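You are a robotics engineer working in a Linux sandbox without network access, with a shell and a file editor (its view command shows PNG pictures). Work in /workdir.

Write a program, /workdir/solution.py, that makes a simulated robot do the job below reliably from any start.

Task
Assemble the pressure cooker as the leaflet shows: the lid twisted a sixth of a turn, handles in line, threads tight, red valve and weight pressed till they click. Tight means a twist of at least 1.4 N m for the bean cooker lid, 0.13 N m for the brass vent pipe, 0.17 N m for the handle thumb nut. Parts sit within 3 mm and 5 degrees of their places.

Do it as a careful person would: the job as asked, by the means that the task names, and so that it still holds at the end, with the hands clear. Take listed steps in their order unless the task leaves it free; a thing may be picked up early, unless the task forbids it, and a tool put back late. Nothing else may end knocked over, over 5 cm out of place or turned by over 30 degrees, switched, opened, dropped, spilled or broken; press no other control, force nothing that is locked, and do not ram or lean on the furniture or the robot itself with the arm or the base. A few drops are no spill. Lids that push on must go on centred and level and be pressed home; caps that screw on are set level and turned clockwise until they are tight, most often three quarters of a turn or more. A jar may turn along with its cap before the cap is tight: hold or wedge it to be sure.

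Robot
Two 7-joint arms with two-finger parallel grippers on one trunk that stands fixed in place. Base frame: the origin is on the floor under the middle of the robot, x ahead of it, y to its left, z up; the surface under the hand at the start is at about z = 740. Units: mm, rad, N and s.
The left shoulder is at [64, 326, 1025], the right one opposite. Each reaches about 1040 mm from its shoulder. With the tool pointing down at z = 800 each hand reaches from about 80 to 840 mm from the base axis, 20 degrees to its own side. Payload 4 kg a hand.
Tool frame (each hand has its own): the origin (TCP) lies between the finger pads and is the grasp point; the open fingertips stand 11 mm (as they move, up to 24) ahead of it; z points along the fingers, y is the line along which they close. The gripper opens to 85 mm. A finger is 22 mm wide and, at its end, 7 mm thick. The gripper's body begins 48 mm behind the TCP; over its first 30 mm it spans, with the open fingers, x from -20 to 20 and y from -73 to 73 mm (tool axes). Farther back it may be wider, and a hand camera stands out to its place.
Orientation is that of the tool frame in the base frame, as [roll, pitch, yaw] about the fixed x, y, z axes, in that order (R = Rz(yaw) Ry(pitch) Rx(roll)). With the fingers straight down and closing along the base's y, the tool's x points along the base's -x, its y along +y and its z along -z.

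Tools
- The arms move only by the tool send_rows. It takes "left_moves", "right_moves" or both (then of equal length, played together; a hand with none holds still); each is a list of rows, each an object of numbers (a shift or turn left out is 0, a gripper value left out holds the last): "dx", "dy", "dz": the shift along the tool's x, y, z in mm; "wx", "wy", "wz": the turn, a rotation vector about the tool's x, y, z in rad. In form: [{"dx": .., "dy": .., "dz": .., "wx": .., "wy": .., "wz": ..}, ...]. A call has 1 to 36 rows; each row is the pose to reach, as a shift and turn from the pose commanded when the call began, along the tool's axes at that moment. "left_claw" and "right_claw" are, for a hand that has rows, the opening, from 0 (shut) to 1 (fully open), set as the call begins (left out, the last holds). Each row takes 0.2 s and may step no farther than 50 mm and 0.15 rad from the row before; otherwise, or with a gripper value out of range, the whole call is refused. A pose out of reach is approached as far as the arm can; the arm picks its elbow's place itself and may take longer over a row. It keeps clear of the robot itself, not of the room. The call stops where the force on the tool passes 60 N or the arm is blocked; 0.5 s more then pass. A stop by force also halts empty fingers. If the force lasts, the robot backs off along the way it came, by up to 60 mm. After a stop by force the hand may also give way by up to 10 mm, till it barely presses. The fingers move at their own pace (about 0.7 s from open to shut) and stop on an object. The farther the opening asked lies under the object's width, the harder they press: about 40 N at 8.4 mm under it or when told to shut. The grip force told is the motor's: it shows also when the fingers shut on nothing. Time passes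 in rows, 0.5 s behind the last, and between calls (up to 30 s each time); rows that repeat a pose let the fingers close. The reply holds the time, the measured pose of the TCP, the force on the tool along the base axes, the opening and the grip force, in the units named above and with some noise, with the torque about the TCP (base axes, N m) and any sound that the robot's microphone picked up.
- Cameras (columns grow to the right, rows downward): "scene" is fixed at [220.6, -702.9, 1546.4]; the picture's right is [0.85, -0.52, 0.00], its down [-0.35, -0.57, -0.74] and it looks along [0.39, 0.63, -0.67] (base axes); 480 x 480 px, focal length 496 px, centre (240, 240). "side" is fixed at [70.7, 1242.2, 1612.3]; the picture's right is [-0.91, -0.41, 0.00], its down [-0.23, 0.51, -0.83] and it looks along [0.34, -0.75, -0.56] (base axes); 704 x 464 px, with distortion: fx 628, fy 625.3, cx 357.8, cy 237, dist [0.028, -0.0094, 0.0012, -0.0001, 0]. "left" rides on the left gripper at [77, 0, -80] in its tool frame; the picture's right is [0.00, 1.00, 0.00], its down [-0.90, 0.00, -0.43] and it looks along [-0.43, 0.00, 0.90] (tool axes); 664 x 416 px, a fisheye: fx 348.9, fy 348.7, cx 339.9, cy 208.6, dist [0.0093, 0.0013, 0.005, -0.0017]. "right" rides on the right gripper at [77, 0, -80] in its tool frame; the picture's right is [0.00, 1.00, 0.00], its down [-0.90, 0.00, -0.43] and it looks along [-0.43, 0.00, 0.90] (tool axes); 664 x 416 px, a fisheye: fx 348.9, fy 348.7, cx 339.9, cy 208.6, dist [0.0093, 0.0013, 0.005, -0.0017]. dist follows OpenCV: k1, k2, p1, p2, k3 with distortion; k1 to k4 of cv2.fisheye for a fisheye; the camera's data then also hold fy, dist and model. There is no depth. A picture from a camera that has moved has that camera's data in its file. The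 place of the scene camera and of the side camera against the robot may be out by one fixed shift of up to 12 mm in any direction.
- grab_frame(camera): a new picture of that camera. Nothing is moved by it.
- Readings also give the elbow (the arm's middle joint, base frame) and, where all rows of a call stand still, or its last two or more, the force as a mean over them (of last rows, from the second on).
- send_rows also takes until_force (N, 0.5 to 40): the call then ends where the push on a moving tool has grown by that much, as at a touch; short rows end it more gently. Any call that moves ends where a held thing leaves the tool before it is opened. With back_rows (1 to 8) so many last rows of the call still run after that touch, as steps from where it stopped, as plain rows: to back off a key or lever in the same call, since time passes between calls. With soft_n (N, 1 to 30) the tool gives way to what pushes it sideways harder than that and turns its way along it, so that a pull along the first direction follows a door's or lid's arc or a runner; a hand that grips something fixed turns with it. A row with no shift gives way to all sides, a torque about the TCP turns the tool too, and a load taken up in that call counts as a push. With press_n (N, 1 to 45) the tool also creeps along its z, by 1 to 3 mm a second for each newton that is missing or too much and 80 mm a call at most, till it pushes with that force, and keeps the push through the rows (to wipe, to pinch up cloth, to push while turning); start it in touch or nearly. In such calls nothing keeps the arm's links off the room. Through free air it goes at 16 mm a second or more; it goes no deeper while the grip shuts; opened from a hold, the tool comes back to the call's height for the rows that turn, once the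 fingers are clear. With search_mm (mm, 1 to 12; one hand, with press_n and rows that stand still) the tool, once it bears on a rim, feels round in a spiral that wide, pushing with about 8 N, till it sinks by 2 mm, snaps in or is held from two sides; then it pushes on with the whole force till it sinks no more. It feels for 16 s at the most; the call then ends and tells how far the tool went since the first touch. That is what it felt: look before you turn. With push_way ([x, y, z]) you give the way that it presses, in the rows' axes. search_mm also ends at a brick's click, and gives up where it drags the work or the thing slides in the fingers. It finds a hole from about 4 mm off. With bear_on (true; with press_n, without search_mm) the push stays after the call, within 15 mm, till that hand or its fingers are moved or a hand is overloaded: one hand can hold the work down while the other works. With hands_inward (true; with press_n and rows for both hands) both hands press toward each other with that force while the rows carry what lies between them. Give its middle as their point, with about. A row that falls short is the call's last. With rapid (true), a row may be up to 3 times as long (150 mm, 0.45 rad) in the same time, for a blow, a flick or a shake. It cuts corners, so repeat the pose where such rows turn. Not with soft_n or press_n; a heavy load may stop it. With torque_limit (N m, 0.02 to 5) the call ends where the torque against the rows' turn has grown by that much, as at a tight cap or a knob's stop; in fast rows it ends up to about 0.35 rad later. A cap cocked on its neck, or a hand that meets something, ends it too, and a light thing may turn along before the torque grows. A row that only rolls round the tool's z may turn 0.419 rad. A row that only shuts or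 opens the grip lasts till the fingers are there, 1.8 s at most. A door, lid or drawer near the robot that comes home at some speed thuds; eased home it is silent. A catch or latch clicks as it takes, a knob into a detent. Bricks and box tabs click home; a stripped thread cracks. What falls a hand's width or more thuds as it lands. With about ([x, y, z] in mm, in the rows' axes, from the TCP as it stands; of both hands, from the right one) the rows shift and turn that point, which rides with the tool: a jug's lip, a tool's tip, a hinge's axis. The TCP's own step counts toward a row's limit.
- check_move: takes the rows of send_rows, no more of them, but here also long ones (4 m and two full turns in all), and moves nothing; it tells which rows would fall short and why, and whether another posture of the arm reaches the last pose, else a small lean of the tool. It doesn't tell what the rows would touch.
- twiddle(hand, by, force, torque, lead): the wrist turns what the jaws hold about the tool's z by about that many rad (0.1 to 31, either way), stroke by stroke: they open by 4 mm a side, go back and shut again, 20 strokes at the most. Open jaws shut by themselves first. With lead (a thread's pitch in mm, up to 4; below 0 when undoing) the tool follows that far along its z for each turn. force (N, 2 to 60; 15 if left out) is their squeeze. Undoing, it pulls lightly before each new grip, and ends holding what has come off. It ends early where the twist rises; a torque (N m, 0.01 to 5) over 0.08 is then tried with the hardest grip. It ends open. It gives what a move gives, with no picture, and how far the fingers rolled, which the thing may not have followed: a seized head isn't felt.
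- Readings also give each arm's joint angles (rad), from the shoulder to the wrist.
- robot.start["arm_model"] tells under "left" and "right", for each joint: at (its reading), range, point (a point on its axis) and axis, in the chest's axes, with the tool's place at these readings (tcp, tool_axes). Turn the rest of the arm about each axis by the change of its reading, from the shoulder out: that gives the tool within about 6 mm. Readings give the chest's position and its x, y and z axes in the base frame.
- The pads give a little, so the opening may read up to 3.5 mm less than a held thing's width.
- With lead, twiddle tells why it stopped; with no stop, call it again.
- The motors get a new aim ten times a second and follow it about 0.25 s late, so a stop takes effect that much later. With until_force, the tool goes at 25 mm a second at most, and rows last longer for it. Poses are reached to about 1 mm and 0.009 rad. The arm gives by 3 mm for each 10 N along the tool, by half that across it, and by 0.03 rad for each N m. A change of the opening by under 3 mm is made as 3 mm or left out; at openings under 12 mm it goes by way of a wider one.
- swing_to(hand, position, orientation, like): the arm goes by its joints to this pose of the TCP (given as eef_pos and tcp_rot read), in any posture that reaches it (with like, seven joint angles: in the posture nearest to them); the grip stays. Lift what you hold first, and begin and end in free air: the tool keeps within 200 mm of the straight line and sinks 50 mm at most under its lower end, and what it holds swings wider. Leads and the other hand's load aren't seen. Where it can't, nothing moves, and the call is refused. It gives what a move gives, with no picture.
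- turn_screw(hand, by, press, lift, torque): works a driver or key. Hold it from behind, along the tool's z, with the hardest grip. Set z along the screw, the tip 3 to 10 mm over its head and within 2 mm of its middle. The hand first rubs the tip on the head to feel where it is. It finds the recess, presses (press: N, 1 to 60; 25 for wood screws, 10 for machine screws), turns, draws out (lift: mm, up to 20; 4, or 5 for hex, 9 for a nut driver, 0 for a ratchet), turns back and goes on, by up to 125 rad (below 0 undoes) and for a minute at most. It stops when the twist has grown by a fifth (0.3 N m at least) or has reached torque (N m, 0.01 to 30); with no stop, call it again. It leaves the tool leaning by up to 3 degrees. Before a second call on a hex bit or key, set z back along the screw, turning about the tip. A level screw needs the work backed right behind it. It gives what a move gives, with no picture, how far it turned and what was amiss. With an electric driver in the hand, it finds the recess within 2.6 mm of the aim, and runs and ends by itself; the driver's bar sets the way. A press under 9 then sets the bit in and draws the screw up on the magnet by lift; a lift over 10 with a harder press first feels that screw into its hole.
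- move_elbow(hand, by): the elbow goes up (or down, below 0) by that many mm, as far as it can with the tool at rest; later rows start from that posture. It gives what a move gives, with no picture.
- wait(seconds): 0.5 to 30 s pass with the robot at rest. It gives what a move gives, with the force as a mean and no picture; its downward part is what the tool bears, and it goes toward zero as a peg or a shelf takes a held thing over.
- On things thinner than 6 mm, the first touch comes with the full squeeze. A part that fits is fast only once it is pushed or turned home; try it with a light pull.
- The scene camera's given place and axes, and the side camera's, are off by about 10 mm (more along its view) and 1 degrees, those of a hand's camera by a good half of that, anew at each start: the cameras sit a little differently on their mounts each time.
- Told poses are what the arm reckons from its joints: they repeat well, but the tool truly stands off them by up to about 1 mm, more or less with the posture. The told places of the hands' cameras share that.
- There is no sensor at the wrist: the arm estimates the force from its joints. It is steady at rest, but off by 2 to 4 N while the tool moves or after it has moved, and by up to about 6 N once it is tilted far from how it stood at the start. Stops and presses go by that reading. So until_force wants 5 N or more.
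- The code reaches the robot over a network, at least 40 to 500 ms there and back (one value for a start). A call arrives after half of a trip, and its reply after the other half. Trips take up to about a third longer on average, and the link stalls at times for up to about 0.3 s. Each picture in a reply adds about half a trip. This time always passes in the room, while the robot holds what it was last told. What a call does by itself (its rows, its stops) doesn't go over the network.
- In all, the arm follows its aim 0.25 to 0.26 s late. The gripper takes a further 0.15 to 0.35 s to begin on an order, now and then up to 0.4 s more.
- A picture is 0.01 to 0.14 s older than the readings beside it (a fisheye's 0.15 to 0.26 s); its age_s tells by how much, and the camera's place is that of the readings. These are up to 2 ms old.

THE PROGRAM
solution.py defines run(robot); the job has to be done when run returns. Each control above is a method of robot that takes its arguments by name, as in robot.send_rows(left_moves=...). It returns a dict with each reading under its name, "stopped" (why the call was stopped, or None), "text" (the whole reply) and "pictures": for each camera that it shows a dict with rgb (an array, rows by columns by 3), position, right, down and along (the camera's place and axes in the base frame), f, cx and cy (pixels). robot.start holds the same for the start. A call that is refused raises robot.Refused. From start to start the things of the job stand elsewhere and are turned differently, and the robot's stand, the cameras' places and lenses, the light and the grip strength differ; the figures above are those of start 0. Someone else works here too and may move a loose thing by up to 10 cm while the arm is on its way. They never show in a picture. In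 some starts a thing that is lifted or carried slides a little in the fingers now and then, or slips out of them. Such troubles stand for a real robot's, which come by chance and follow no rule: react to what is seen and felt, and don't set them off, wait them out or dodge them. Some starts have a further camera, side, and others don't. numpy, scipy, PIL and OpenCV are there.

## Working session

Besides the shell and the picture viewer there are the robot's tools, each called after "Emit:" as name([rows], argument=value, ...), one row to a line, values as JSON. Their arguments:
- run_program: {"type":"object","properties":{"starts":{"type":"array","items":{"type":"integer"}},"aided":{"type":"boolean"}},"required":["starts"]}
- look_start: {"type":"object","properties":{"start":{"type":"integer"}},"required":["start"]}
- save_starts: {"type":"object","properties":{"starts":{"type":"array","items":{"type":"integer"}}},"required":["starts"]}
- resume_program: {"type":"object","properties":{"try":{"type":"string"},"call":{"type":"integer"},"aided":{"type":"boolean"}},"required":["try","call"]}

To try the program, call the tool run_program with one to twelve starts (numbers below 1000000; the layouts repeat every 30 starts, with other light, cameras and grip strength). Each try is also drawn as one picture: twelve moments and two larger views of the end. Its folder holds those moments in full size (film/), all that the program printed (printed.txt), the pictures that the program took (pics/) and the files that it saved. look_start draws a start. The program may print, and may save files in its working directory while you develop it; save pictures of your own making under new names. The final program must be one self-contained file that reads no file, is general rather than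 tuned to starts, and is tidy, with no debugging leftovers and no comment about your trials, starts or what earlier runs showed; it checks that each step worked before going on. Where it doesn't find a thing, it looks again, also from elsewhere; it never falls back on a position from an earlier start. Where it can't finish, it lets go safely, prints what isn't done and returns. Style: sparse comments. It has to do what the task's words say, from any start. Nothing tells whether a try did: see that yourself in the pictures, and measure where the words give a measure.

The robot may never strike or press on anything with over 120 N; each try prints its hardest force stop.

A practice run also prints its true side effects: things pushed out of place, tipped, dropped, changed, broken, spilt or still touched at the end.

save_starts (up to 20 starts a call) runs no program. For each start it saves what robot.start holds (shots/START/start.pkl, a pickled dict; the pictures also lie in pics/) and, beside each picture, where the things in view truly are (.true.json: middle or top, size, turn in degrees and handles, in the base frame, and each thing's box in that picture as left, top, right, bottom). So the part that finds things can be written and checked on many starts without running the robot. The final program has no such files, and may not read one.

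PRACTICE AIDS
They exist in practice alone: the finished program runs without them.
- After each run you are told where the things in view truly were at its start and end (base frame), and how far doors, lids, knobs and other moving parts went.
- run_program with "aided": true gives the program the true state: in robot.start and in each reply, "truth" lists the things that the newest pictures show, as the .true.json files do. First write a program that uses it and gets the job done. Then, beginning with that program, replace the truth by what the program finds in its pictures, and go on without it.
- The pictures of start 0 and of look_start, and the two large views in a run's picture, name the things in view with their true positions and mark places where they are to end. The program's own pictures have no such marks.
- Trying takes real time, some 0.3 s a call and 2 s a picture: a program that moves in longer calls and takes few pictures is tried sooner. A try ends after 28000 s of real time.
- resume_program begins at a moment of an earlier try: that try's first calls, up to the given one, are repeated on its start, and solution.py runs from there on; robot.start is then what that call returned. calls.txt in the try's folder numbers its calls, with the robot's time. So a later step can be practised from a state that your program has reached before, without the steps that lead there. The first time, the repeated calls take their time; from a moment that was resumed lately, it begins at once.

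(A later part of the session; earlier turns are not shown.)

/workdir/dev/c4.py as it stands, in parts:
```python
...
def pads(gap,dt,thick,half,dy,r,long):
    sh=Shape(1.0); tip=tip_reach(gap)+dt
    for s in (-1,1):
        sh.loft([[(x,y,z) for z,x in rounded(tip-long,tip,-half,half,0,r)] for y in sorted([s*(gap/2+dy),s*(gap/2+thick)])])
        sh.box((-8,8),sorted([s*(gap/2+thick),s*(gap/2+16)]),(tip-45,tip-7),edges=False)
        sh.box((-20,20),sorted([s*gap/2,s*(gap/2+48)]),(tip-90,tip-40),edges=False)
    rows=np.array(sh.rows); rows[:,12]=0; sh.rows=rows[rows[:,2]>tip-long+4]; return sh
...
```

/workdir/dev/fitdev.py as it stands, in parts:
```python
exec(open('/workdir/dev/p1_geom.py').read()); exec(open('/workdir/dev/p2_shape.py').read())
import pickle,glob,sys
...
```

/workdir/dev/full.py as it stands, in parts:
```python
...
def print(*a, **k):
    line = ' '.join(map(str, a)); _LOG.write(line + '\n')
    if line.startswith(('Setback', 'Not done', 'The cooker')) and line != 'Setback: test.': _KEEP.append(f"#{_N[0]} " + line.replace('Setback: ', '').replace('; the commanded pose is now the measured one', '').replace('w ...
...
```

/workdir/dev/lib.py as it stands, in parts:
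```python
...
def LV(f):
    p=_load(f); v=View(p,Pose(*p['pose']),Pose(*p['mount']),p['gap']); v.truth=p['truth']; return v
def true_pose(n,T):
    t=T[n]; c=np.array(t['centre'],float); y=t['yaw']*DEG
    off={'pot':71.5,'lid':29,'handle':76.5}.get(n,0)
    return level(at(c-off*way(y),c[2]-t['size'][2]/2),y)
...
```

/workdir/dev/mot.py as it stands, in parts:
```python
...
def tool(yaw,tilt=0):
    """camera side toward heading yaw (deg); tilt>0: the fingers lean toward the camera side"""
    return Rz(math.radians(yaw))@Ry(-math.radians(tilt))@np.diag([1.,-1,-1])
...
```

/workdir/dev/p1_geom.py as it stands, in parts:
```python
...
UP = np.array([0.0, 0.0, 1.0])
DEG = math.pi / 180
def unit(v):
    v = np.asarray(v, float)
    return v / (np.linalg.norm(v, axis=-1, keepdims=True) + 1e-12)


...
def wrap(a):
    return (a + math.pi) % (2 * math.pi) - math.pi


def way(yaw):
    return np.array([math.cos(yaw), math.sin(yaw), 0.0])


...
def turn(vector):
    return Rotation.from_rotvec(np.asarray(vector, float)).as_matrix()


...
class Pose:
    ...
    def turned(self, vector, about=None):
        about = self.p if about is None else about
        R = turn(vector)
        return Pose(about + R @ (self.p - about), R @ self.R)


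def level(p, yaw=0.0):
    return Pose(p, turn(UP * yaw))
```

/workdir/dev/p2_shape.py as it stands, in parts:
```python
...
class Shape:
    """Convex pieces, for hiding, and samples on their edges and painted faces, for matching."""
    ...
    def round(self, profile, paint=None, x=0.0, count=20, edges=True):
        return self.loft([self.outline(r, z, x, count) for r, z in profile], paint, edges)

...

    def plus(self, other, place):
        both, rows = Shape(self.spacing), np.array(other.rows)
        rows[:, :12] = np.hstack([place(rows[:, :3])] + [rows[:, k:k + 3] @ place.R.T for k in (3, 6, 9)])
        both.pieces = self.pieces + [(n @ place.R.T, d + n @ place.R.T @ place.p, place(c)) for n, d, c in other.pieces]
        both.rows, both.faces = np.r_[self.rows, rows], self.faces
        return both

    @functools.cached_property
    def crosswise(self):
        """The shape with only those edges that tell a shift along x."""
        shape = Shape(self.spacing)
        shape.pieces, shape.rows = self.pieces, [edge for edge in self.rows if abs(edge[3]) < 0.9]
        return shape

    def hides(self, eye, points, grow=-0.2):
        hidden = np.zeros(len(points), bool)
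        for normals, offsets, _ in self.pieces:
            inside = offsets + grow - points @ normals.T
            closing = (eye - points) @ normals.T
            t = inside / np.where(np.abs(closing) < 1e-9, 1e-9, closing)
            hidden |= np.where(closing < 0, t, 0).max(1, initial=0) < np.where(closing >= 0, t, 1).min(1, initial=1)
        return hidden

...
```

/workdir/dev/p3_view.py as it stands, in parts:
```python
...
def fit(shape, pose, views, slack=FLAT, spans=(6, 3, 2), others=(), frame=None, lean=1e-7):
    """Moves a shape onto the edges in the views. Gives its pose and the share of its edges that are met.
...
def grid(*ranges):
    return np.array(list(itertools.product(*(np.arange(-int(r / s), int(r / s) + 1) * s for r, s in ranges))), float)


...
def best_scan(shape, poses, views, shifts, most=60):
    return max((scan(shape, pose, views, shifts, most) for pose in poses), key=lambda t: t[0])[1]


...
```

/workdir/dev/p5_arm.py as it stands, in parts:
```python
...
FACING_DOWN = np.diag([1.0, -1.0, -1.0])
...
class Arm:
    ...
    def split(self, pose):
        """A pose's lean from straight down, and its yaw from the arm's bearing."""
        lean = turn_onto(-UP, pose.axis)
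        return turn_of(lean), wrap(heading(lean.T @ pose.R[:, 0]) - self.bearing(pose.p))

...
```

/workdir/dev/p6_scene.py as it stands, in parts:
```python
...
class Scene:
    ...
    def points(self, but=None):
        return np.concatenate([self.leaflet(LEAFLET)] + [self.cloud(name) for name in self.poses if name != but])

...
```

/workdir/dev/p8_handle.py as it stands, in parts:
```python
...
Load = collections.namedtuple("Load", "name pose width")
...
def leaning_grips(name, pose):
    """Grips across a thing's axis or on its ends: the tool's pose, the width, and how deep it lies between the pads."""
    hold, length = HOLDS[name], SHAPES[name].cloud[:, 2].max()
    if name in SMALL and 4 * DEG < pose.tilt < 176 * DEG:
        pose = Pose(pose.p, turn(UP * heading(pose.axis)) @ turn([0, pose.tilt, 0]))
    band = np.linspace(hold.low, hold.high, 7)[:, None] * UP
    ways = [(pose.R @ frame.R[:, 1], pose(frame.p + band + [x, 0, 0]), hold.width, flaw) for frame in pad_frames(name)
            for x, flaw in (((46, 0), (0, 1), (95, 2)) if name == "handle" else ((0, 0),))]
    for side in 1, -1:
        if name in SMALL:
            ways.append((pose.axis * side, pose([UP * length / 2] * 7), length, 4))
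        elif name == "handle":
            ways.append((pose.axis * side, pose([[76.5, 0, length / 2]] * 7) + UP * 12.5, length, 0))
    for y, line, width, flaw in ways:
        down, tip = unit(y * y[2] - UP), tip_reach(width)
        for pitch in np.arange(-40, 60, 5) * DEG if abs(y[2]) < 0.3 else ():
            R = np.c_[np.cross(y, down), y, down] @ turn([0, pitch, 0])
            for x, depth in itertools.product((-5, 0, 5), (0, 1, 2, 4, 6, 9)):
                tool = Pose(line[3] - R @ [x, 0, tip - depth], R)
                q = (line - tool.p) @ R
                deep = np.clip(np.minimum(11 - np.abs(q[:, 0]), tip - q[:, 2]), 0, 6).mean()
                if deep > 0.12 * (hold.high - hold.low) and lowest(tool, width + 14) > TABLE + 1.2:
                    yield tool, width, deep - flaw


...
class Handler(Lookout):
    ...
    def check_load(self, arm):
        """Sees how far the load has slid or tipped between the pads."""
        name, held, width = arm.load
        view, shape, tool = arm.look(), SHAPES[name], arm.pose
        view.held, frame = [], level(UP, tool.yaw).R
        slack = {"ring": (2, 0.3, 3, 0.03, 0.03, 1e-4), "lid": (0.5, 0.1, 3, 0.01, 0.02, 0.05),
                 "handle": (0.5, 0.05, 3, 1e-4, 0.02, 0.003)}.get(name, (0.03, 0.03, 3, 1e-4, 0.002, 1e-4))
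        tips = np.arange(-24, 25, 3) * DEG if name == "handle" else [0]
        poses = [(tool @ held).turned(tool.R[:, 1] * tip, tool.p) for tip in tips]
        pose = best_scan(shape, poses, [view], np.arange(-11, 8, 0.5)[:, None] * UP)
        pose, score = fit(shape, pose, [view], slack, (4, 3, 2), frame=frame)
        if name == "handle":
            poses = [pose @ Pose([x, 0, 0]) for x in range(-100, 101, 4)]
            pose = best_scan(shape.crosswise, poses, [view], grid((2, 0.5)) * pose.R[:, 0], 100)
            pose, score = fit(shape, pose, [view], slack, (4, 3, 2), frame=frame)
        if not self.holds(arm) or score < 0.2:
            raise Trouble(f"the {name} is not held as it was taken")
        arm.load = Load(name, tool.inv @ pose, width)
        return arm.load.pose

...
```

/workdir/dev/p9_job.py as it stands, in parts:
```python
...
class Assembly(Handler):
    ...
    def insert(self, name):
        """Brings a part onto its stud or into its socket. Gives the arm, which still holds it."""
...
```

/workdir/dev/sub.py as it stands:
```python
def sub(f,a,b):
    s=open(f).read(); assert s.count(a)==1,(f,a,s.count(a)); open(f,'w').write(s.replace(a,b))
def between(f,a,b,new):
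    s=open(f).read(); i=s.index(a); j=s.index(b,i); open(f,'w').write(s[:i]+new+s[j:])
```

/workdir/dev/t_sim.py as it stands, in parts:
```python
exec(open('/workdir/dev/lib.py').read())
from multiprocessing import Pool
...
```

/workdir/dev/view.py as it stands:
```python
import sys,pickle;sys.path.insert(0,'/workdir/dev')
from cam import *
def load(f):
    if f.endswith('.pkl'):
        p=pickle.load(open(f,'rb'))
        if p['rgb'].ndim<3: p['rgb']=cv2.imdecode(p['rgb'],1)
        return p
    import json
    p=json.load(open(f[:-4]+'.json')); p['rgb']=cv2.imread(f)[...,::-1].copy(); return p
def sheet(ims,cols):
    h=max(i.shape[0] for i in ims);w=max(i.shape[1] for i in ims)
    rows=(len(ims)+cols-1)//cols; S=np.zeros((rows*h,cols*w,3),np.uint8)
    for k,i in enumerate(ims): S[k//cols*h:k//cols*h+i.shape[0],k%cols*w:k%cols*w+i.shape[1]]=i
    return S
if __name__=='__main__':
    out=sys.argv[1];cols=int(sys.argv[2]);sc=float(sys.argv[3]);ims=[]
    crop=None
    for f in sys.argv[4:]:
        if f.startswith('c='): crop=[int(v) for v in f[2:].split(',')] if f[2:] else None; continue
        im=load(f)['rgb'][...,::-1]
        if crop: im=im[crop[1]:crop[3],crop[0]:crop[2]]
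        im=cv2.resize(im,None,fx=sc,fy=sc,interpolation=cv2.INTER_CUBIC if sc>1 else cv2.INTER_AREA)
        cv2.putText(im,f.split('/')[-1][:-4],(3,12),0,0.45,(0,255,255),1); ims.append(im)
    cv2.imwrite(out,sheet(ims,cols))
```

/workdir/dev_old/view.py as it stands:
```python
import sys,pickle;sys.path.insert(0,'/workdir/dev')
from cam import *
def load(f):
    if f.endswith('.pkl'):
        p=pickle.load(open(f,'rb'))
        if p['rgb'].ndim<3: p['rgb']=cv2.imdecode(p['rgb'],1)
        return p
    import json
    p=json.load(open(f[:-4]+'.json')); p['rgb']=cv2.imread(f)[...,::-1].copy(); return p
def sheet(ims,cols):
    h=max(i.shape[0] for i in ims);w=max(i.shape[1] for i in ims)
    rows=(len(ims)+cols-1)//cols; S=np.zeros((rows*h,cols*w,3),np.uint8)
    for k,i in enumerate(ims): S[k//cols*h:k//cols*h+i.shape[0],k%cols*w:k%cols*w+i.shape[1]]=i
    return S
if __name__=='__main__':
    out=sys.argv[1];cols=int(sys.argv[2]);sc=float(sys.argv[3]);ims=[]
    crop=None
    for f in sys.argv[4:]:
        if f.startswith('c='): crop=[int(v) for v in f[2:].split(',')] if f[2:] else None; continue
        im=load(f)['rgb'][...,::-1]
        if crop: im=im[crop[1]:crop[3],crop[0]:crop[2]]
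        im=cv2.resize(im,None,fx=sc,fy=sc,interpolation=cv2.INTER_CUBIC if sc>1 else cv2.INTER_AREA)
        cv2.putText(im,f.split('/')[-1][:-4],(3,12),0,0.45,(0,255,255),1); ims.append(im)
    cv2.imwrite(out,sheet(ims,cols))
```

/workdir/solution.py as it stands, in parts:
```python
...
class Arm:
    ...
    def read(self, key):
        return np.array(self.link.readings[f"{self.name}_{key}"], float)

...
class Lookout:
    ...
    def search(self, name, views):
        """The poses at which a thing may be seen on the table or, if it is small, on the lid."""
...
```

Emit:
run_program(starts=[1109,1202], aided=true)

```text
start 1109: the program ran to its end; ended at 538 s after 226 calls; force stops 0; side effects: none; picture: runs/072_start1109/film.png
truly, at the start (base frame, mm): bean cooker pot middle [613.0, -24.0, 801.0], turned -88.0 degrees; cooker sealing ring middle [741.0, -351.0, 745.0], turned -84.0 degrees; cooker lid handle middle [443.0, 142.0, 749.0], turned 93.0 degrees; valve washer middle [465.0, -195.0, 759.0], turned -90.0 degrees; bean cooker lid middle [629.0, 320.0, 773.0], turned 179.0 degrees; handle thumb nut middle [605.0, -303.0, 746.0], turned -86.0 degrees; red safety valve middle [677.0, -470.0, 750.0], turned -135.0 degrees; brass vent pipe middle [400.0, -238.0, 749.0], turned -25.0 degrees; valve weight middle [528.0, -243.0, 756.0], turned -140.0 degrees; valve board middle [465.0, -250.0, 753.0], turned -90.0 degrees
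truly, at the end (base frame, mm): bean cooker pot middle [529.0, 19.0, 801.0], turned -85.0 degrees; cooker sealing ring middle [521.0, 90.0, 862.0], turned -32.0 degrees; cooker lid handle middle [540.0, 435.0, 749.0], turned -150.0 degrees; valve washer middle [465.0, -195.0, 759.0], turned -90.0 degrees; bean cooker lid middle [525.0, 61.0, 888.0], turned -85.0 degrees; handle thumb nut middle [605.0, -303.0, 746.0], turned -86.0 degrees; red safety valve middle [677.0, -470.0, 750.0], turned -135.0 degrees; brass vent pipe middle [400.0, -238.0, 749.0], turned -25.0 degrees; valve weight middle [528.0, -243.0, 756.0], turned -140.0 degrees; valve board middle [465.0, -250.0, 753.0], turned -90.0 degrees
#125 the right arm row 9 (right hand): the held thing left the tool.
cpu 51 lid 0/-0/0 han 465/-151 nut 327/-168 val 635/-146 was 291/-139 pip 350/-168 wei 333/-174

start 1202: the program ran to its end; ended at 772 s after 323 calls; force stops 0; side effects: none; picture: runs/072_start1202/film.png
truly, at the start (base frame, mm): bean cooker pot middle [708.0, -99.0, 801.0], turned -99.0 degrees; cooker sealing ring middle [780.0, -418.0, 745.0], turned -9.0 degrees; cooker lid handle middle [483.0, 74.0, 749.0], turned -79.0 degrees; valve washer middle [515.0, -245.0, 759.0], turned -90.0 degrees; bean cooker lid middle [691.0, 318.0, 773.0], turned -116.0 degrees; handle thumb nut middle [472.0, -417.0, 752.0], turned -22.0 degrees; red safety valve middle [448.0, -221.0, 750.0], turned -9.0 degrees; brass vent pipe middle [857.0, -436.0, 750.0], turned 179.0 degrees; valve weight middle [472.0, -138.0, 756.0], turned -40.0 degrees; valve board middle [515.0, -300.0, 753.0], turned -90.0 degrees
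truly, at the end (base frame, mm): bean cooker pot middle [594.0, -44.0, 801.0], turned -80.0 degrees; cooker sealing ring middle [581.0, 26.0, 862.0], turned 68.0 degrees; cooker lid handle middle [526.0, 254.0, 749.0], turned -60.0 degrees; valve washer middle [515.0, -245.0, 759.0], turned -90.0 degrees; bean cooker lid middle [584.0, -2.0, 888.0], turned -85.0 degrees; handle thumb nut middle [472.0, -417.0, 752.0], turned -22.0 degrees; red safety valve middle [448.0, -221.0, 750.0], turned -9.0 degrees; brass vent pipe middle [857.0, -435.0, 750.0], turned -179.0 degrees; valve weight middle [472.0, -138.0, 756.0], turned -40.0 degrees; valve board middle [515.0, -300.0, 753.0], turned -90.0 degrees
#167 the ring does not lie on the ledge.
#316 the lid is not tight with the handles in line.
cpu 96 lid 0/-0/-5 han 381/-151 nut 387/-162 val 329/-146 was 280/-139 pip 538/-167 wei 198/-174
```

```bash
cd /workdir && cp dev/final_067.py solution.py; for d in runs/072_*; do echo $d; sed -n '/== close/,$p' $d/log.txt | grep -v "^  #" | cut -c1-190; done
```

```text
runs/072_start1109
== close  [#140 t345.1]
== set_lid  [#140 t345.1]
   examine pot: [532.4  89.1 740.8] yaw -86.5 tilt 0.3 err [1.3 0.8 1.3] -0.5 [#146 t357.8]
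   examine lid: [658.4 319.9 740.6] yaw 178.9 tilt 0.0 err [0.4 0.4 0.6] -0.1 [#152 t372.6]
   grip lid left [658.4 319.9 808.2] yaw 28.9 tilt 180.0 w7.2 o23.2 final True gap 7.6 held [-0.3  0.  68.1] yaw -150.3 tilt 179.8 [#158 t387.8]
   load [-0.3  0.2 67.7] yaw -151.4 tilt 179.7 err [0.5 0.9 0.9] -0.1 [#162 t399.7]
REL after check_load: true lid -25.0 pot -86.0 rel 61 z 924.0; seen {'pot': -86.5}
   feel -> 0.6 [#166 t407.5]
REL after feel: true lid -26.0 pot -86.0 rel 60 z 890.0; seen {'pot': -86.5}
REL after release: true lid -26.0 pot -86.0 rel 60 z 890.0; seen {'lid': -26.6, 'pot': -86.5}
   examine lid: [531.2  89.3 857.3] yaw -26.3 tilt 0.0 err [0.3 0.6 0.3] -0.3 [#175 t426.2]
   closed 60.0 pot err [0.3 0.5 1. ] -0.3
REL after view_closed_pot: true lid -26.0 pot -86.0 rel 60 z 890.0; seen {'lid': -26.3, 'pot': -86.3}
== twist_lid  [#175 t426.2]
REL after clamp: true lid -26.0 pot -86.0 rel 60 z 890.0; seen {'lid': -26.3, 'pot': -86.3}
REL after clamp: true lid -26.0 pot -86.0 rel 60 z 890.0; seen {'lid': -26.3, 'pot': -86.3}
REL after twist_lid: true lid -85.0 pot -85.0 rel 0 z 888.0; seen {'lid': -86.3, 'pot': -86.3}
   examine lid: [522.5  90.1 855.9] yaw -84.5 tilt 0.0 err [0.1 0.2 0.9] 0.5 [#219 t521.5]
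   closed 0.1 pot err [0.  0.1 0.6] 0.4
REL after view_closed_pot: true lid -85.0 pot -85.0 rel 0 z 888.0; seen {'lid': -84.5, 'pot': -84.6}
== recover  [#219 t521.5]
runs/072_start1202
== close  [#231 t569.4]
== set_lid  [#231 t569.4]
   examine pot: [587.5  25.6 740.3] yaw -81.3 tilt 0.4 err [0.7 2.  0.8] -0.3 [#241 t594.6]
   examine lid: [703.1 345.3 740.1] yaw -116.2 tilt 0.0 err [-0.6  1.2  0.1] -0.2 [#247 t609.0]
   grip lid left [703.1 345.3 807.7] yaw 3.8 tilt 180.0 w7.2 o23.2 final True gap 7.6 held [-0.7  0.  67.8] yaw 120.0 tilt 179.7 [#253 t624.3]
   load [-0.5 -0.1 67.1] yaw 118.9 tilt 179.8 err [0.5 1.3 0.7] 4.6 [#257 t632.9]
REL after check_load: true lid -25.0 pot -81.0 rel 56 z 924.0; seen {'pot': -81.3}
   feel -> 1.1 [#261 t640.4]
REL after feel: true lid -26.0 pot -81.0 rel 55 z 890.0; seen {'pot': -81.3}
REL after release: true lid -26.0 pot -81.0 rel 55 z 890.0; seen {'lid': -21.3, 'pot': -81.3}
   examine lid: [586.5  25.4 856.7] yaw -26.1 tilt 0.0 err [-0.4  0.7 -0.3] -0.1 [#270 t658.3]
   closed 54.9 pot err [-0.4  1.1 -0.1] -0.0
REL after view_closed_pot: true lid -26.0 pot -81.0 rel 55 z 890.0; seen {'lid': -26.1, 'pot': -81.0}
== twist_lid  [#270 t658.3]
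REL after clamp: true lid -26.0 pot -81.0 rel 55 z 890.0; seen {'lid': -26.1, 'pot': -81.0}
REL after clamp: true lid -26.0 pot -81.0 rel 55 z 890.0; seen {'lid': -26.1, 'pot': -81.0}
REL after twist_lid: true lid -85.0 pot -80.0 rel -5 z 888.0; seen {'lid': -81.0, 'pot': -81.0}
   examine lid: [581.1  27.4 855.7] yaw -84.8 tilt 0.0 err [-0.3  0.5  0.7] 0.2 [#316 t755.7]
   closed -4.9 pot err [-0.4  1.5 -0. ] 0.1
REL after view_closed_pot: true lid -85.0 pot -80.0 rel -5 z 888.0; seen {'lid': -84.8, 'pot': -79.9}
Setback: the lid is not tight with the handles in line.
== recover  [#316 t755.7]
```

```bash
cd /workdir && cmp solution.py dev/final_067.py; cat dev/lib.py; sed -n '/grip lid left/,/feel ->/p' runs/072_start1202/log.txt | cut -c1-170; python3 - <<'E'
import glob,re,collections
c=collections.Counter(); e=[]
for f in sorted(glob.glob('/workdir/runs/0[56]*/log.txt')):
    t=open(f).read()
    if '== twist_lid' not in t: continue
    s=t[t.index('== twist_lid'):]; s=s[s.index('look left'):]
    s=s[:re.search(r"left_claw': 0.68",s).start()]
    c[len(re.findall(r' send l ',s))-5]+=1
    b=re.findall(r'closed (-?[\d.]+) pot',t); e.append(float(b[0]))
print(sorted(c.items()))
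import numpy as np; print(np.percentile(e,[0,2,10,50,90,98,100]))
E
```

```text
import sys,pickle,glob,re,time
for f in sorted(glob.glob('/workdir/dev/p[1-9]_*.py')): exec(open(f).read())
sys.path.insert(0,'/workdir/dev')
from view import load as _load, sheet
np.set_printoptions(precision=1,suppress=True,linewidth=170)
def LV(f):
    p=_load(f); v=View(p,Pose(*p['pose']),Pose(*p['mount']),p['gap']); v.truth=p['truth']; return v
def true_pose(n,T):
    t=T[n]; c=np.array(t['centre'],float); y=t['yaw']*DEG
    off={'pot':71.5,'lid':29,'handle':76.5}.get(n,0)
    return level(at(c-off*way(y),c[2]-t['size'][2]/2),y)
def ps(p): return f"{p.p} yaw {p.yaw/DEG:.1f} tilt {p.tilt/DEG:.1f}"
   grip lid left [703.1 345.3 807.7] yaw 3.8 tilt 180.0 w7.2 o23.2 final True gap 7.6 held [-0.7  0.  67.8] yaw 120.0 tilt 179.7 [#253 t624.3]
  #254 626.5 send l  p[703.1,345.5,853.0] F[1.3,-0.9,-3.7] M[0.09,0.36,0.01] g7.6/38.6 
  #255 631.4 send l  p[587.1,24.5,992.1] F[0.3,-1.2,-3.7] M[0.14,0.06,0.02] g7.6/38.4 
  #256 632.9 send l  p[587.2,25.6,958.8] F[-0.5,-0.7,-3.0] M[0.03,0.05,-0.01] g7.6/38.5 
  #257 look left
   load [-0.5 -0.1 67.1] yaw 118.9 tilt 179.8 err [0.5 1.3 0.7] 4.6 [#257 t632.9]
REL after check_load: true lid -25.0 pot -81.0 rel 56 z 924.0; seen {'pot': -81.3}
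  #258 634.8 send l  p[586.5,25.5,942.3] F[-0.8,-1.5,-1.8] M[0.24,0.11,0.1] g7.6/38.7 
  #259 636.2 send l  p[586.6,25.4,937.9] F[0.0,-1.9,-2.0] M[0.24,0.15,0.05] g7.6/39.2 
  #260 637.6 send l  p[586.7,25.2,933.7] F[-0.8,-1.1,-2.4] M[0.18,-0.05,0.0] g7.6/38.6 
  #261 640.4 send l {'until_force': 6} p[586.7,25.9,924.5] F[0.5,-1.1,-0.8] M[0.2,0.15,0.03] g7.6/38.3 stopped in row 9 (left hand): FORCE; 
   feel -> 1.1 [#261 t640.4]
[(14, 6), (15, 34), (16, 57), (17, 10)]
[59.2   59.312 59.6   60.1   60.4   60.964 61.2  ]
```

```bash
cd /workdir && ls runs/072_start1202/pics | grep "^25[0-9]"; ls runs/069_start1109/pics | grep "^16[0-9]"; python3 dev/view.py /tmp/lidheld.png 2 1 $(ls runs/072_start1202/pics/25[67]_left.png | head -1) $(ls runs/069_start1109/pics/16[56]_left.png | head -1)
```

```text
250_right.json
250_right.png
252_right.json
252_right.png
254_right.json
254_right.png
258_right.json
258_right.png
169_right.json
169_right.pngls: cannot access 'runs/072_start1202/pics/25[67]_left.png': No such file or directory
ls: cannot access 'runs/069_start1109/pics/16[56]_left.png': No such file or directory
Traceback (most recent call last):
  File "/workdir/dev/view.py", line 24, in <module>
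    cv2.imwrite(out,sheet(ims,cols))
                    ~~~~~^^^^^^^^^^
  File "/workdir/dev/view.py", line 11, in sheet
    h=max(i.shape[0] for i in ims);w=max(i.shape[1] for i in ims)
ValueError: max() iterable argument is empty
```

View /tmp/lidheld.png

```text
The path /tmp/lidheld.png does not exist. Please provide a valid path.
```

```bash
cd /workdir && export OMP_NUM_THREADS=1; cat > dev/t_lidheld.py <<'E'
exec(open('/workdir/dev/lib.py').read())
def cases():
    for f in sorted(glob.glob('/workdir/runs/0[567]*/log.txt')):
        t=open(f).read()
        for m in re.finditer(r'grip lid (\w+) .* w7.2 .*held \[(.*?)\] yaw (\S+) tilt (\S+)',t):
            n=re.search(r'   load \[.*?\] .* \[#(\d+) ',t[m.end():])
            if not n or '== recover' in t[m.end():m.end()+n.start()]: continue
            p=f.replace('log.txt',f'v{int(n[1]):04d}.pkl')
            try: v=LV(p)
            except Exception: continue
            held=Pose(np.array(m[2].split(),float),turn(UP*float(m[3])*DEG)@FACING_DOWN)
            yield p,v,held
class Fake:
    def __init__(s,v,held): s.v,s.load,s.pose,s.gap=v,Load('lid',held,7.2),v.tool,7.6
    def look(s): return s.v
if __name__=='__main__':
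    H=Handler.__new__(Handler); rng=np.random.default_rng(0); out=[]; t0=time.time()
    for p,v,held in cases():
        true=true_pose('lid',v.truth).yaw; errs=[]
        for off in (0,rng.uniform(3,8),-rng.uniform(3,8),rng.uniform(-25,25)):
            h=held@level([0,0,0],off*DEG)
            try: errs.append(wrap((v.tool@H.check_load(Fake(v,h))).yaw-true)/DEG)
            except Trouble: errs.append(99)
        out.append(errs)
        if max(map(abs,errs))>1.5 and len(sys.argv)>1: print(p[14:],round(held.yaw/DEG),'slid',round(wrap((v.tool@held).yaw-true)/DEG,1),np.array(errs))
    a=np.abs(out); print(len(a),'over 1.5 deg:',(a>1.5).sum(0),'median',np.median(a,0),'s per check',round((time.time()-t0)/a.size,2))
E
python3 dev/t_lidheld.py; python3 - <<'E'
import sys; sys.path.insert(0,'/workdir/dev')
from view import load,sheet
import cv2
ims=[load(f)['rgb'][...,::-1] for f in ('/workdir/runs/072_start1202/v0257.pkl','/workdir/runs/072_start1109/v0162.pkl')]
cv2.imwrite('/tmp/lidheld.png',sheet(ims,2))
E
```

```text
114 over 1.5 deg: [  9 110 111 106] median [ 0.3  5.9  5.6 15.5] s per check 0.03
```

View /tmp/lidheld.png

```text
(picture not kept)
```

```bash
cd /workdir/dev && export OMP_NUM_THREADS=1; mkdir -p old069 && cp p[1-9]_*.py old069/ && python3 - <<'E'
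from sub import *
between('p2_shape.py','''    @functools.cached_property
    def crosswise''','''    def hides(''','''    def telling(self, motion):
        """The shape with only those edges that tell a motion, which is given as its direction at points."""
        shape, rows = Shape(self.spacing), np.asarray(self.rows)
        shape.pieces, shape.rows = self.pieces, rows[np.abs((motion(rows[:, :3]) * rows[:, 3:6]).sum(1)) < 0.9]
        return shape

''')
sub('p8_handle.py','''        if name == "handle":
            poses = [pose @ Pose([x, 0, 0]) for x in range(-100, 101, 4)]
            pose = best_scan(shape.crosswise, poses, [view], grid((2, 0.5)) * pose.R[:, 0], 100)
            pose, score = fit(shape, pose, [view], slack, (4, 3, 2), frame=frame)
''','''        if name == "handle":
            poses = [pose @ Pose([x, 0, 0]) for x in range(-100, 101, 4)]
            pose = best_scan(shape.telling(lambda p: way(0)), poses, [view], grid((2, 0.5)) * pose.R[:, 0], 100)
        if name == "lid":
            poses = [pose.turned(pose.axis * yaw * DEG) for yaw in np.arange(-40, 40, 0.5)]
            pose = best_scan(shape.telling(lambda p: unit(np.cross(UP, p))), poses, [view], grid((1, 0.5)) * UP, 150)
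        if name in ("handle", "lid"):
            pose, score = fit(shape, pose, [view], slack, (4, 3, 2), frame=frame)
''')
sub('p8_handle.py','"""Sees how far the load has slid or tipped between the pads."""','"""Sees how far the load has slid, tipped or turned between the pads."""')
E
python3 t_lidheld.py v
```

```text
053_start140/v0328.pkl -15 slid 0.4 [99 99 99 99]
053_start140/v0328.pkl -15 slid 0.1 [1.7 0.2 0.3 1.7]
053_start148/v0322.pkl 52 slid -37.4 [99 99 99 99]
056_start164/v0204.pkl 133 slid 5.1 [99 99 99 99]
058_start194/v0273.pkl 134 slid 4.8 [ 99.  -26.5 -27.  -26.9]
059_start194/v0202.pkl 133 slid 5.5 [ 99.   99.   11.7 -26.3]
059_start198/v0347.pkl 15 slid 0.1 [0.3 1.5 1.6 1.5]
062_start222/v0218.pkl -30 slid 15.8 [99 99 99 99]
062_start224/v0229.pkl 134 slid 4.2 [8.9 9.  9.  9.1]
066_start644/v0256.pkl -133 slid -3.8 [25.  25.1 25.4 25.5]
114 over 1.5 deg: [ 9  9  9 10] median [0.3 0.3 0.3 0.3] s per check 0.34
```

```bash
cd /workdir; ls dev | head -100; wc -l dev/p[1-9]_*.py; diff dev/old069/p2_shape.py dev/p2_shape.py; diff dev/old069/p8_handle.py dev/p8_handle.py
```

```text
L
bun.py
bundle.pkl
c1.py
c2.py
c3.py
c4.py
cam.py
cands.pkl
cands_old.pkl
d1.py
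data.py
dbg.py
e1.py
e2.py
e3.py
e4.py
e5.py
e5b.py
e6.py
e6b.py
e7.py
e7b.py
e8.py
e8b.py
e9.py
e_click.py
e_drop.py
e_lid.py
e_lid2.py
e_resume.py
e_tight.py
feats.pkl
final_064.py
final_067.py
fitdev.py
full.py
g1.py
g2.py
g3.py
g4.py
kin.py
kin_c.py
layouts.pkl
leaf.py
lib.py
maps.py
mk.sh
mot.py
mounts.pkl
old046
old049
old051
old058
old059
old063
old069
p1_geom.py
p2_shape.py
p3_view.py
p4_models.py
p5_arm.py
p6_scene.py
p7_look.py
p8_handle.py
p9_job.py
res.py
sub.py
t1.py
t_cache.py
t_cand.py
t_close.py
t_feat.py
t_home.py
t_lidheld.py
t_perch.py
t_plan.py
t_ring.py
t_ring2.py
t_sim.py
t_still.py
t_survey.py
t_survey2.py
t_table.py
t_trim.py
t_x.py
t_y.py
tab.py
view.py
x0.py
  110 dev/p1_geom.py
  115 dev/p2_shape.py
  235 dev/p3_view.py
  174 dev/p4_models.py
  181 dev/p5_arm.py
  229 dev/p6_scene.py
  147 dev/p7_look.py
  322 dev/p8_handle.py
  432 dev/p9_job.py
 1945 total
75,79c75,78
<     @functools.cached_property
<     def crosswise(self):
<         """The shape with only those edges that tell a shift along x."""
<         shape = Shape(self.spacing)
<         shape.pieces, shape.rows = self.pieces, [edge for edge in self.rows if abs(edge[3]) < 0.9]
---
>     def telling(self, motion):
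>         """The shape with only those edges that tell a motion, which is given as its direction at points."""
>         shape, rows = Shape(self.spacing), np.asarray(self.rows)
>         shape.pieces, shape.rows = self.pieces, rows[np.abs((motion(rows[:, :3]) * rows[:, 3:6]).sum(1)) < 0.9]
200c200
<         """Sees how far the load has slid or tipped between the pads."""
---
>         """Sees how far the load has slid, tipped or turned between the pads."""
212c212,216
<             pose = best_scan(shape.crosswise, poses, [view], grid((2, 0.5)) * pose.R[:, 0], 100)
---
>             pose = best_scan(shape.telling(lambda p: way(0)), poses, [view], grid((2, 0.5)) * pose.R[:, 0], 100)
>         if name == "lid":
>             poses = [pose.turned(pose.axis * yaw * DEG) for yaw in np.arange(-40, 40, 0.5)]
>             pose = best_scan(shape.telling(lambda p: unit(np.cross(UP, p))), poses, [view], grid((1, 0.5)) * UP, 150)
>         if name in ("handle", "lid"):
```

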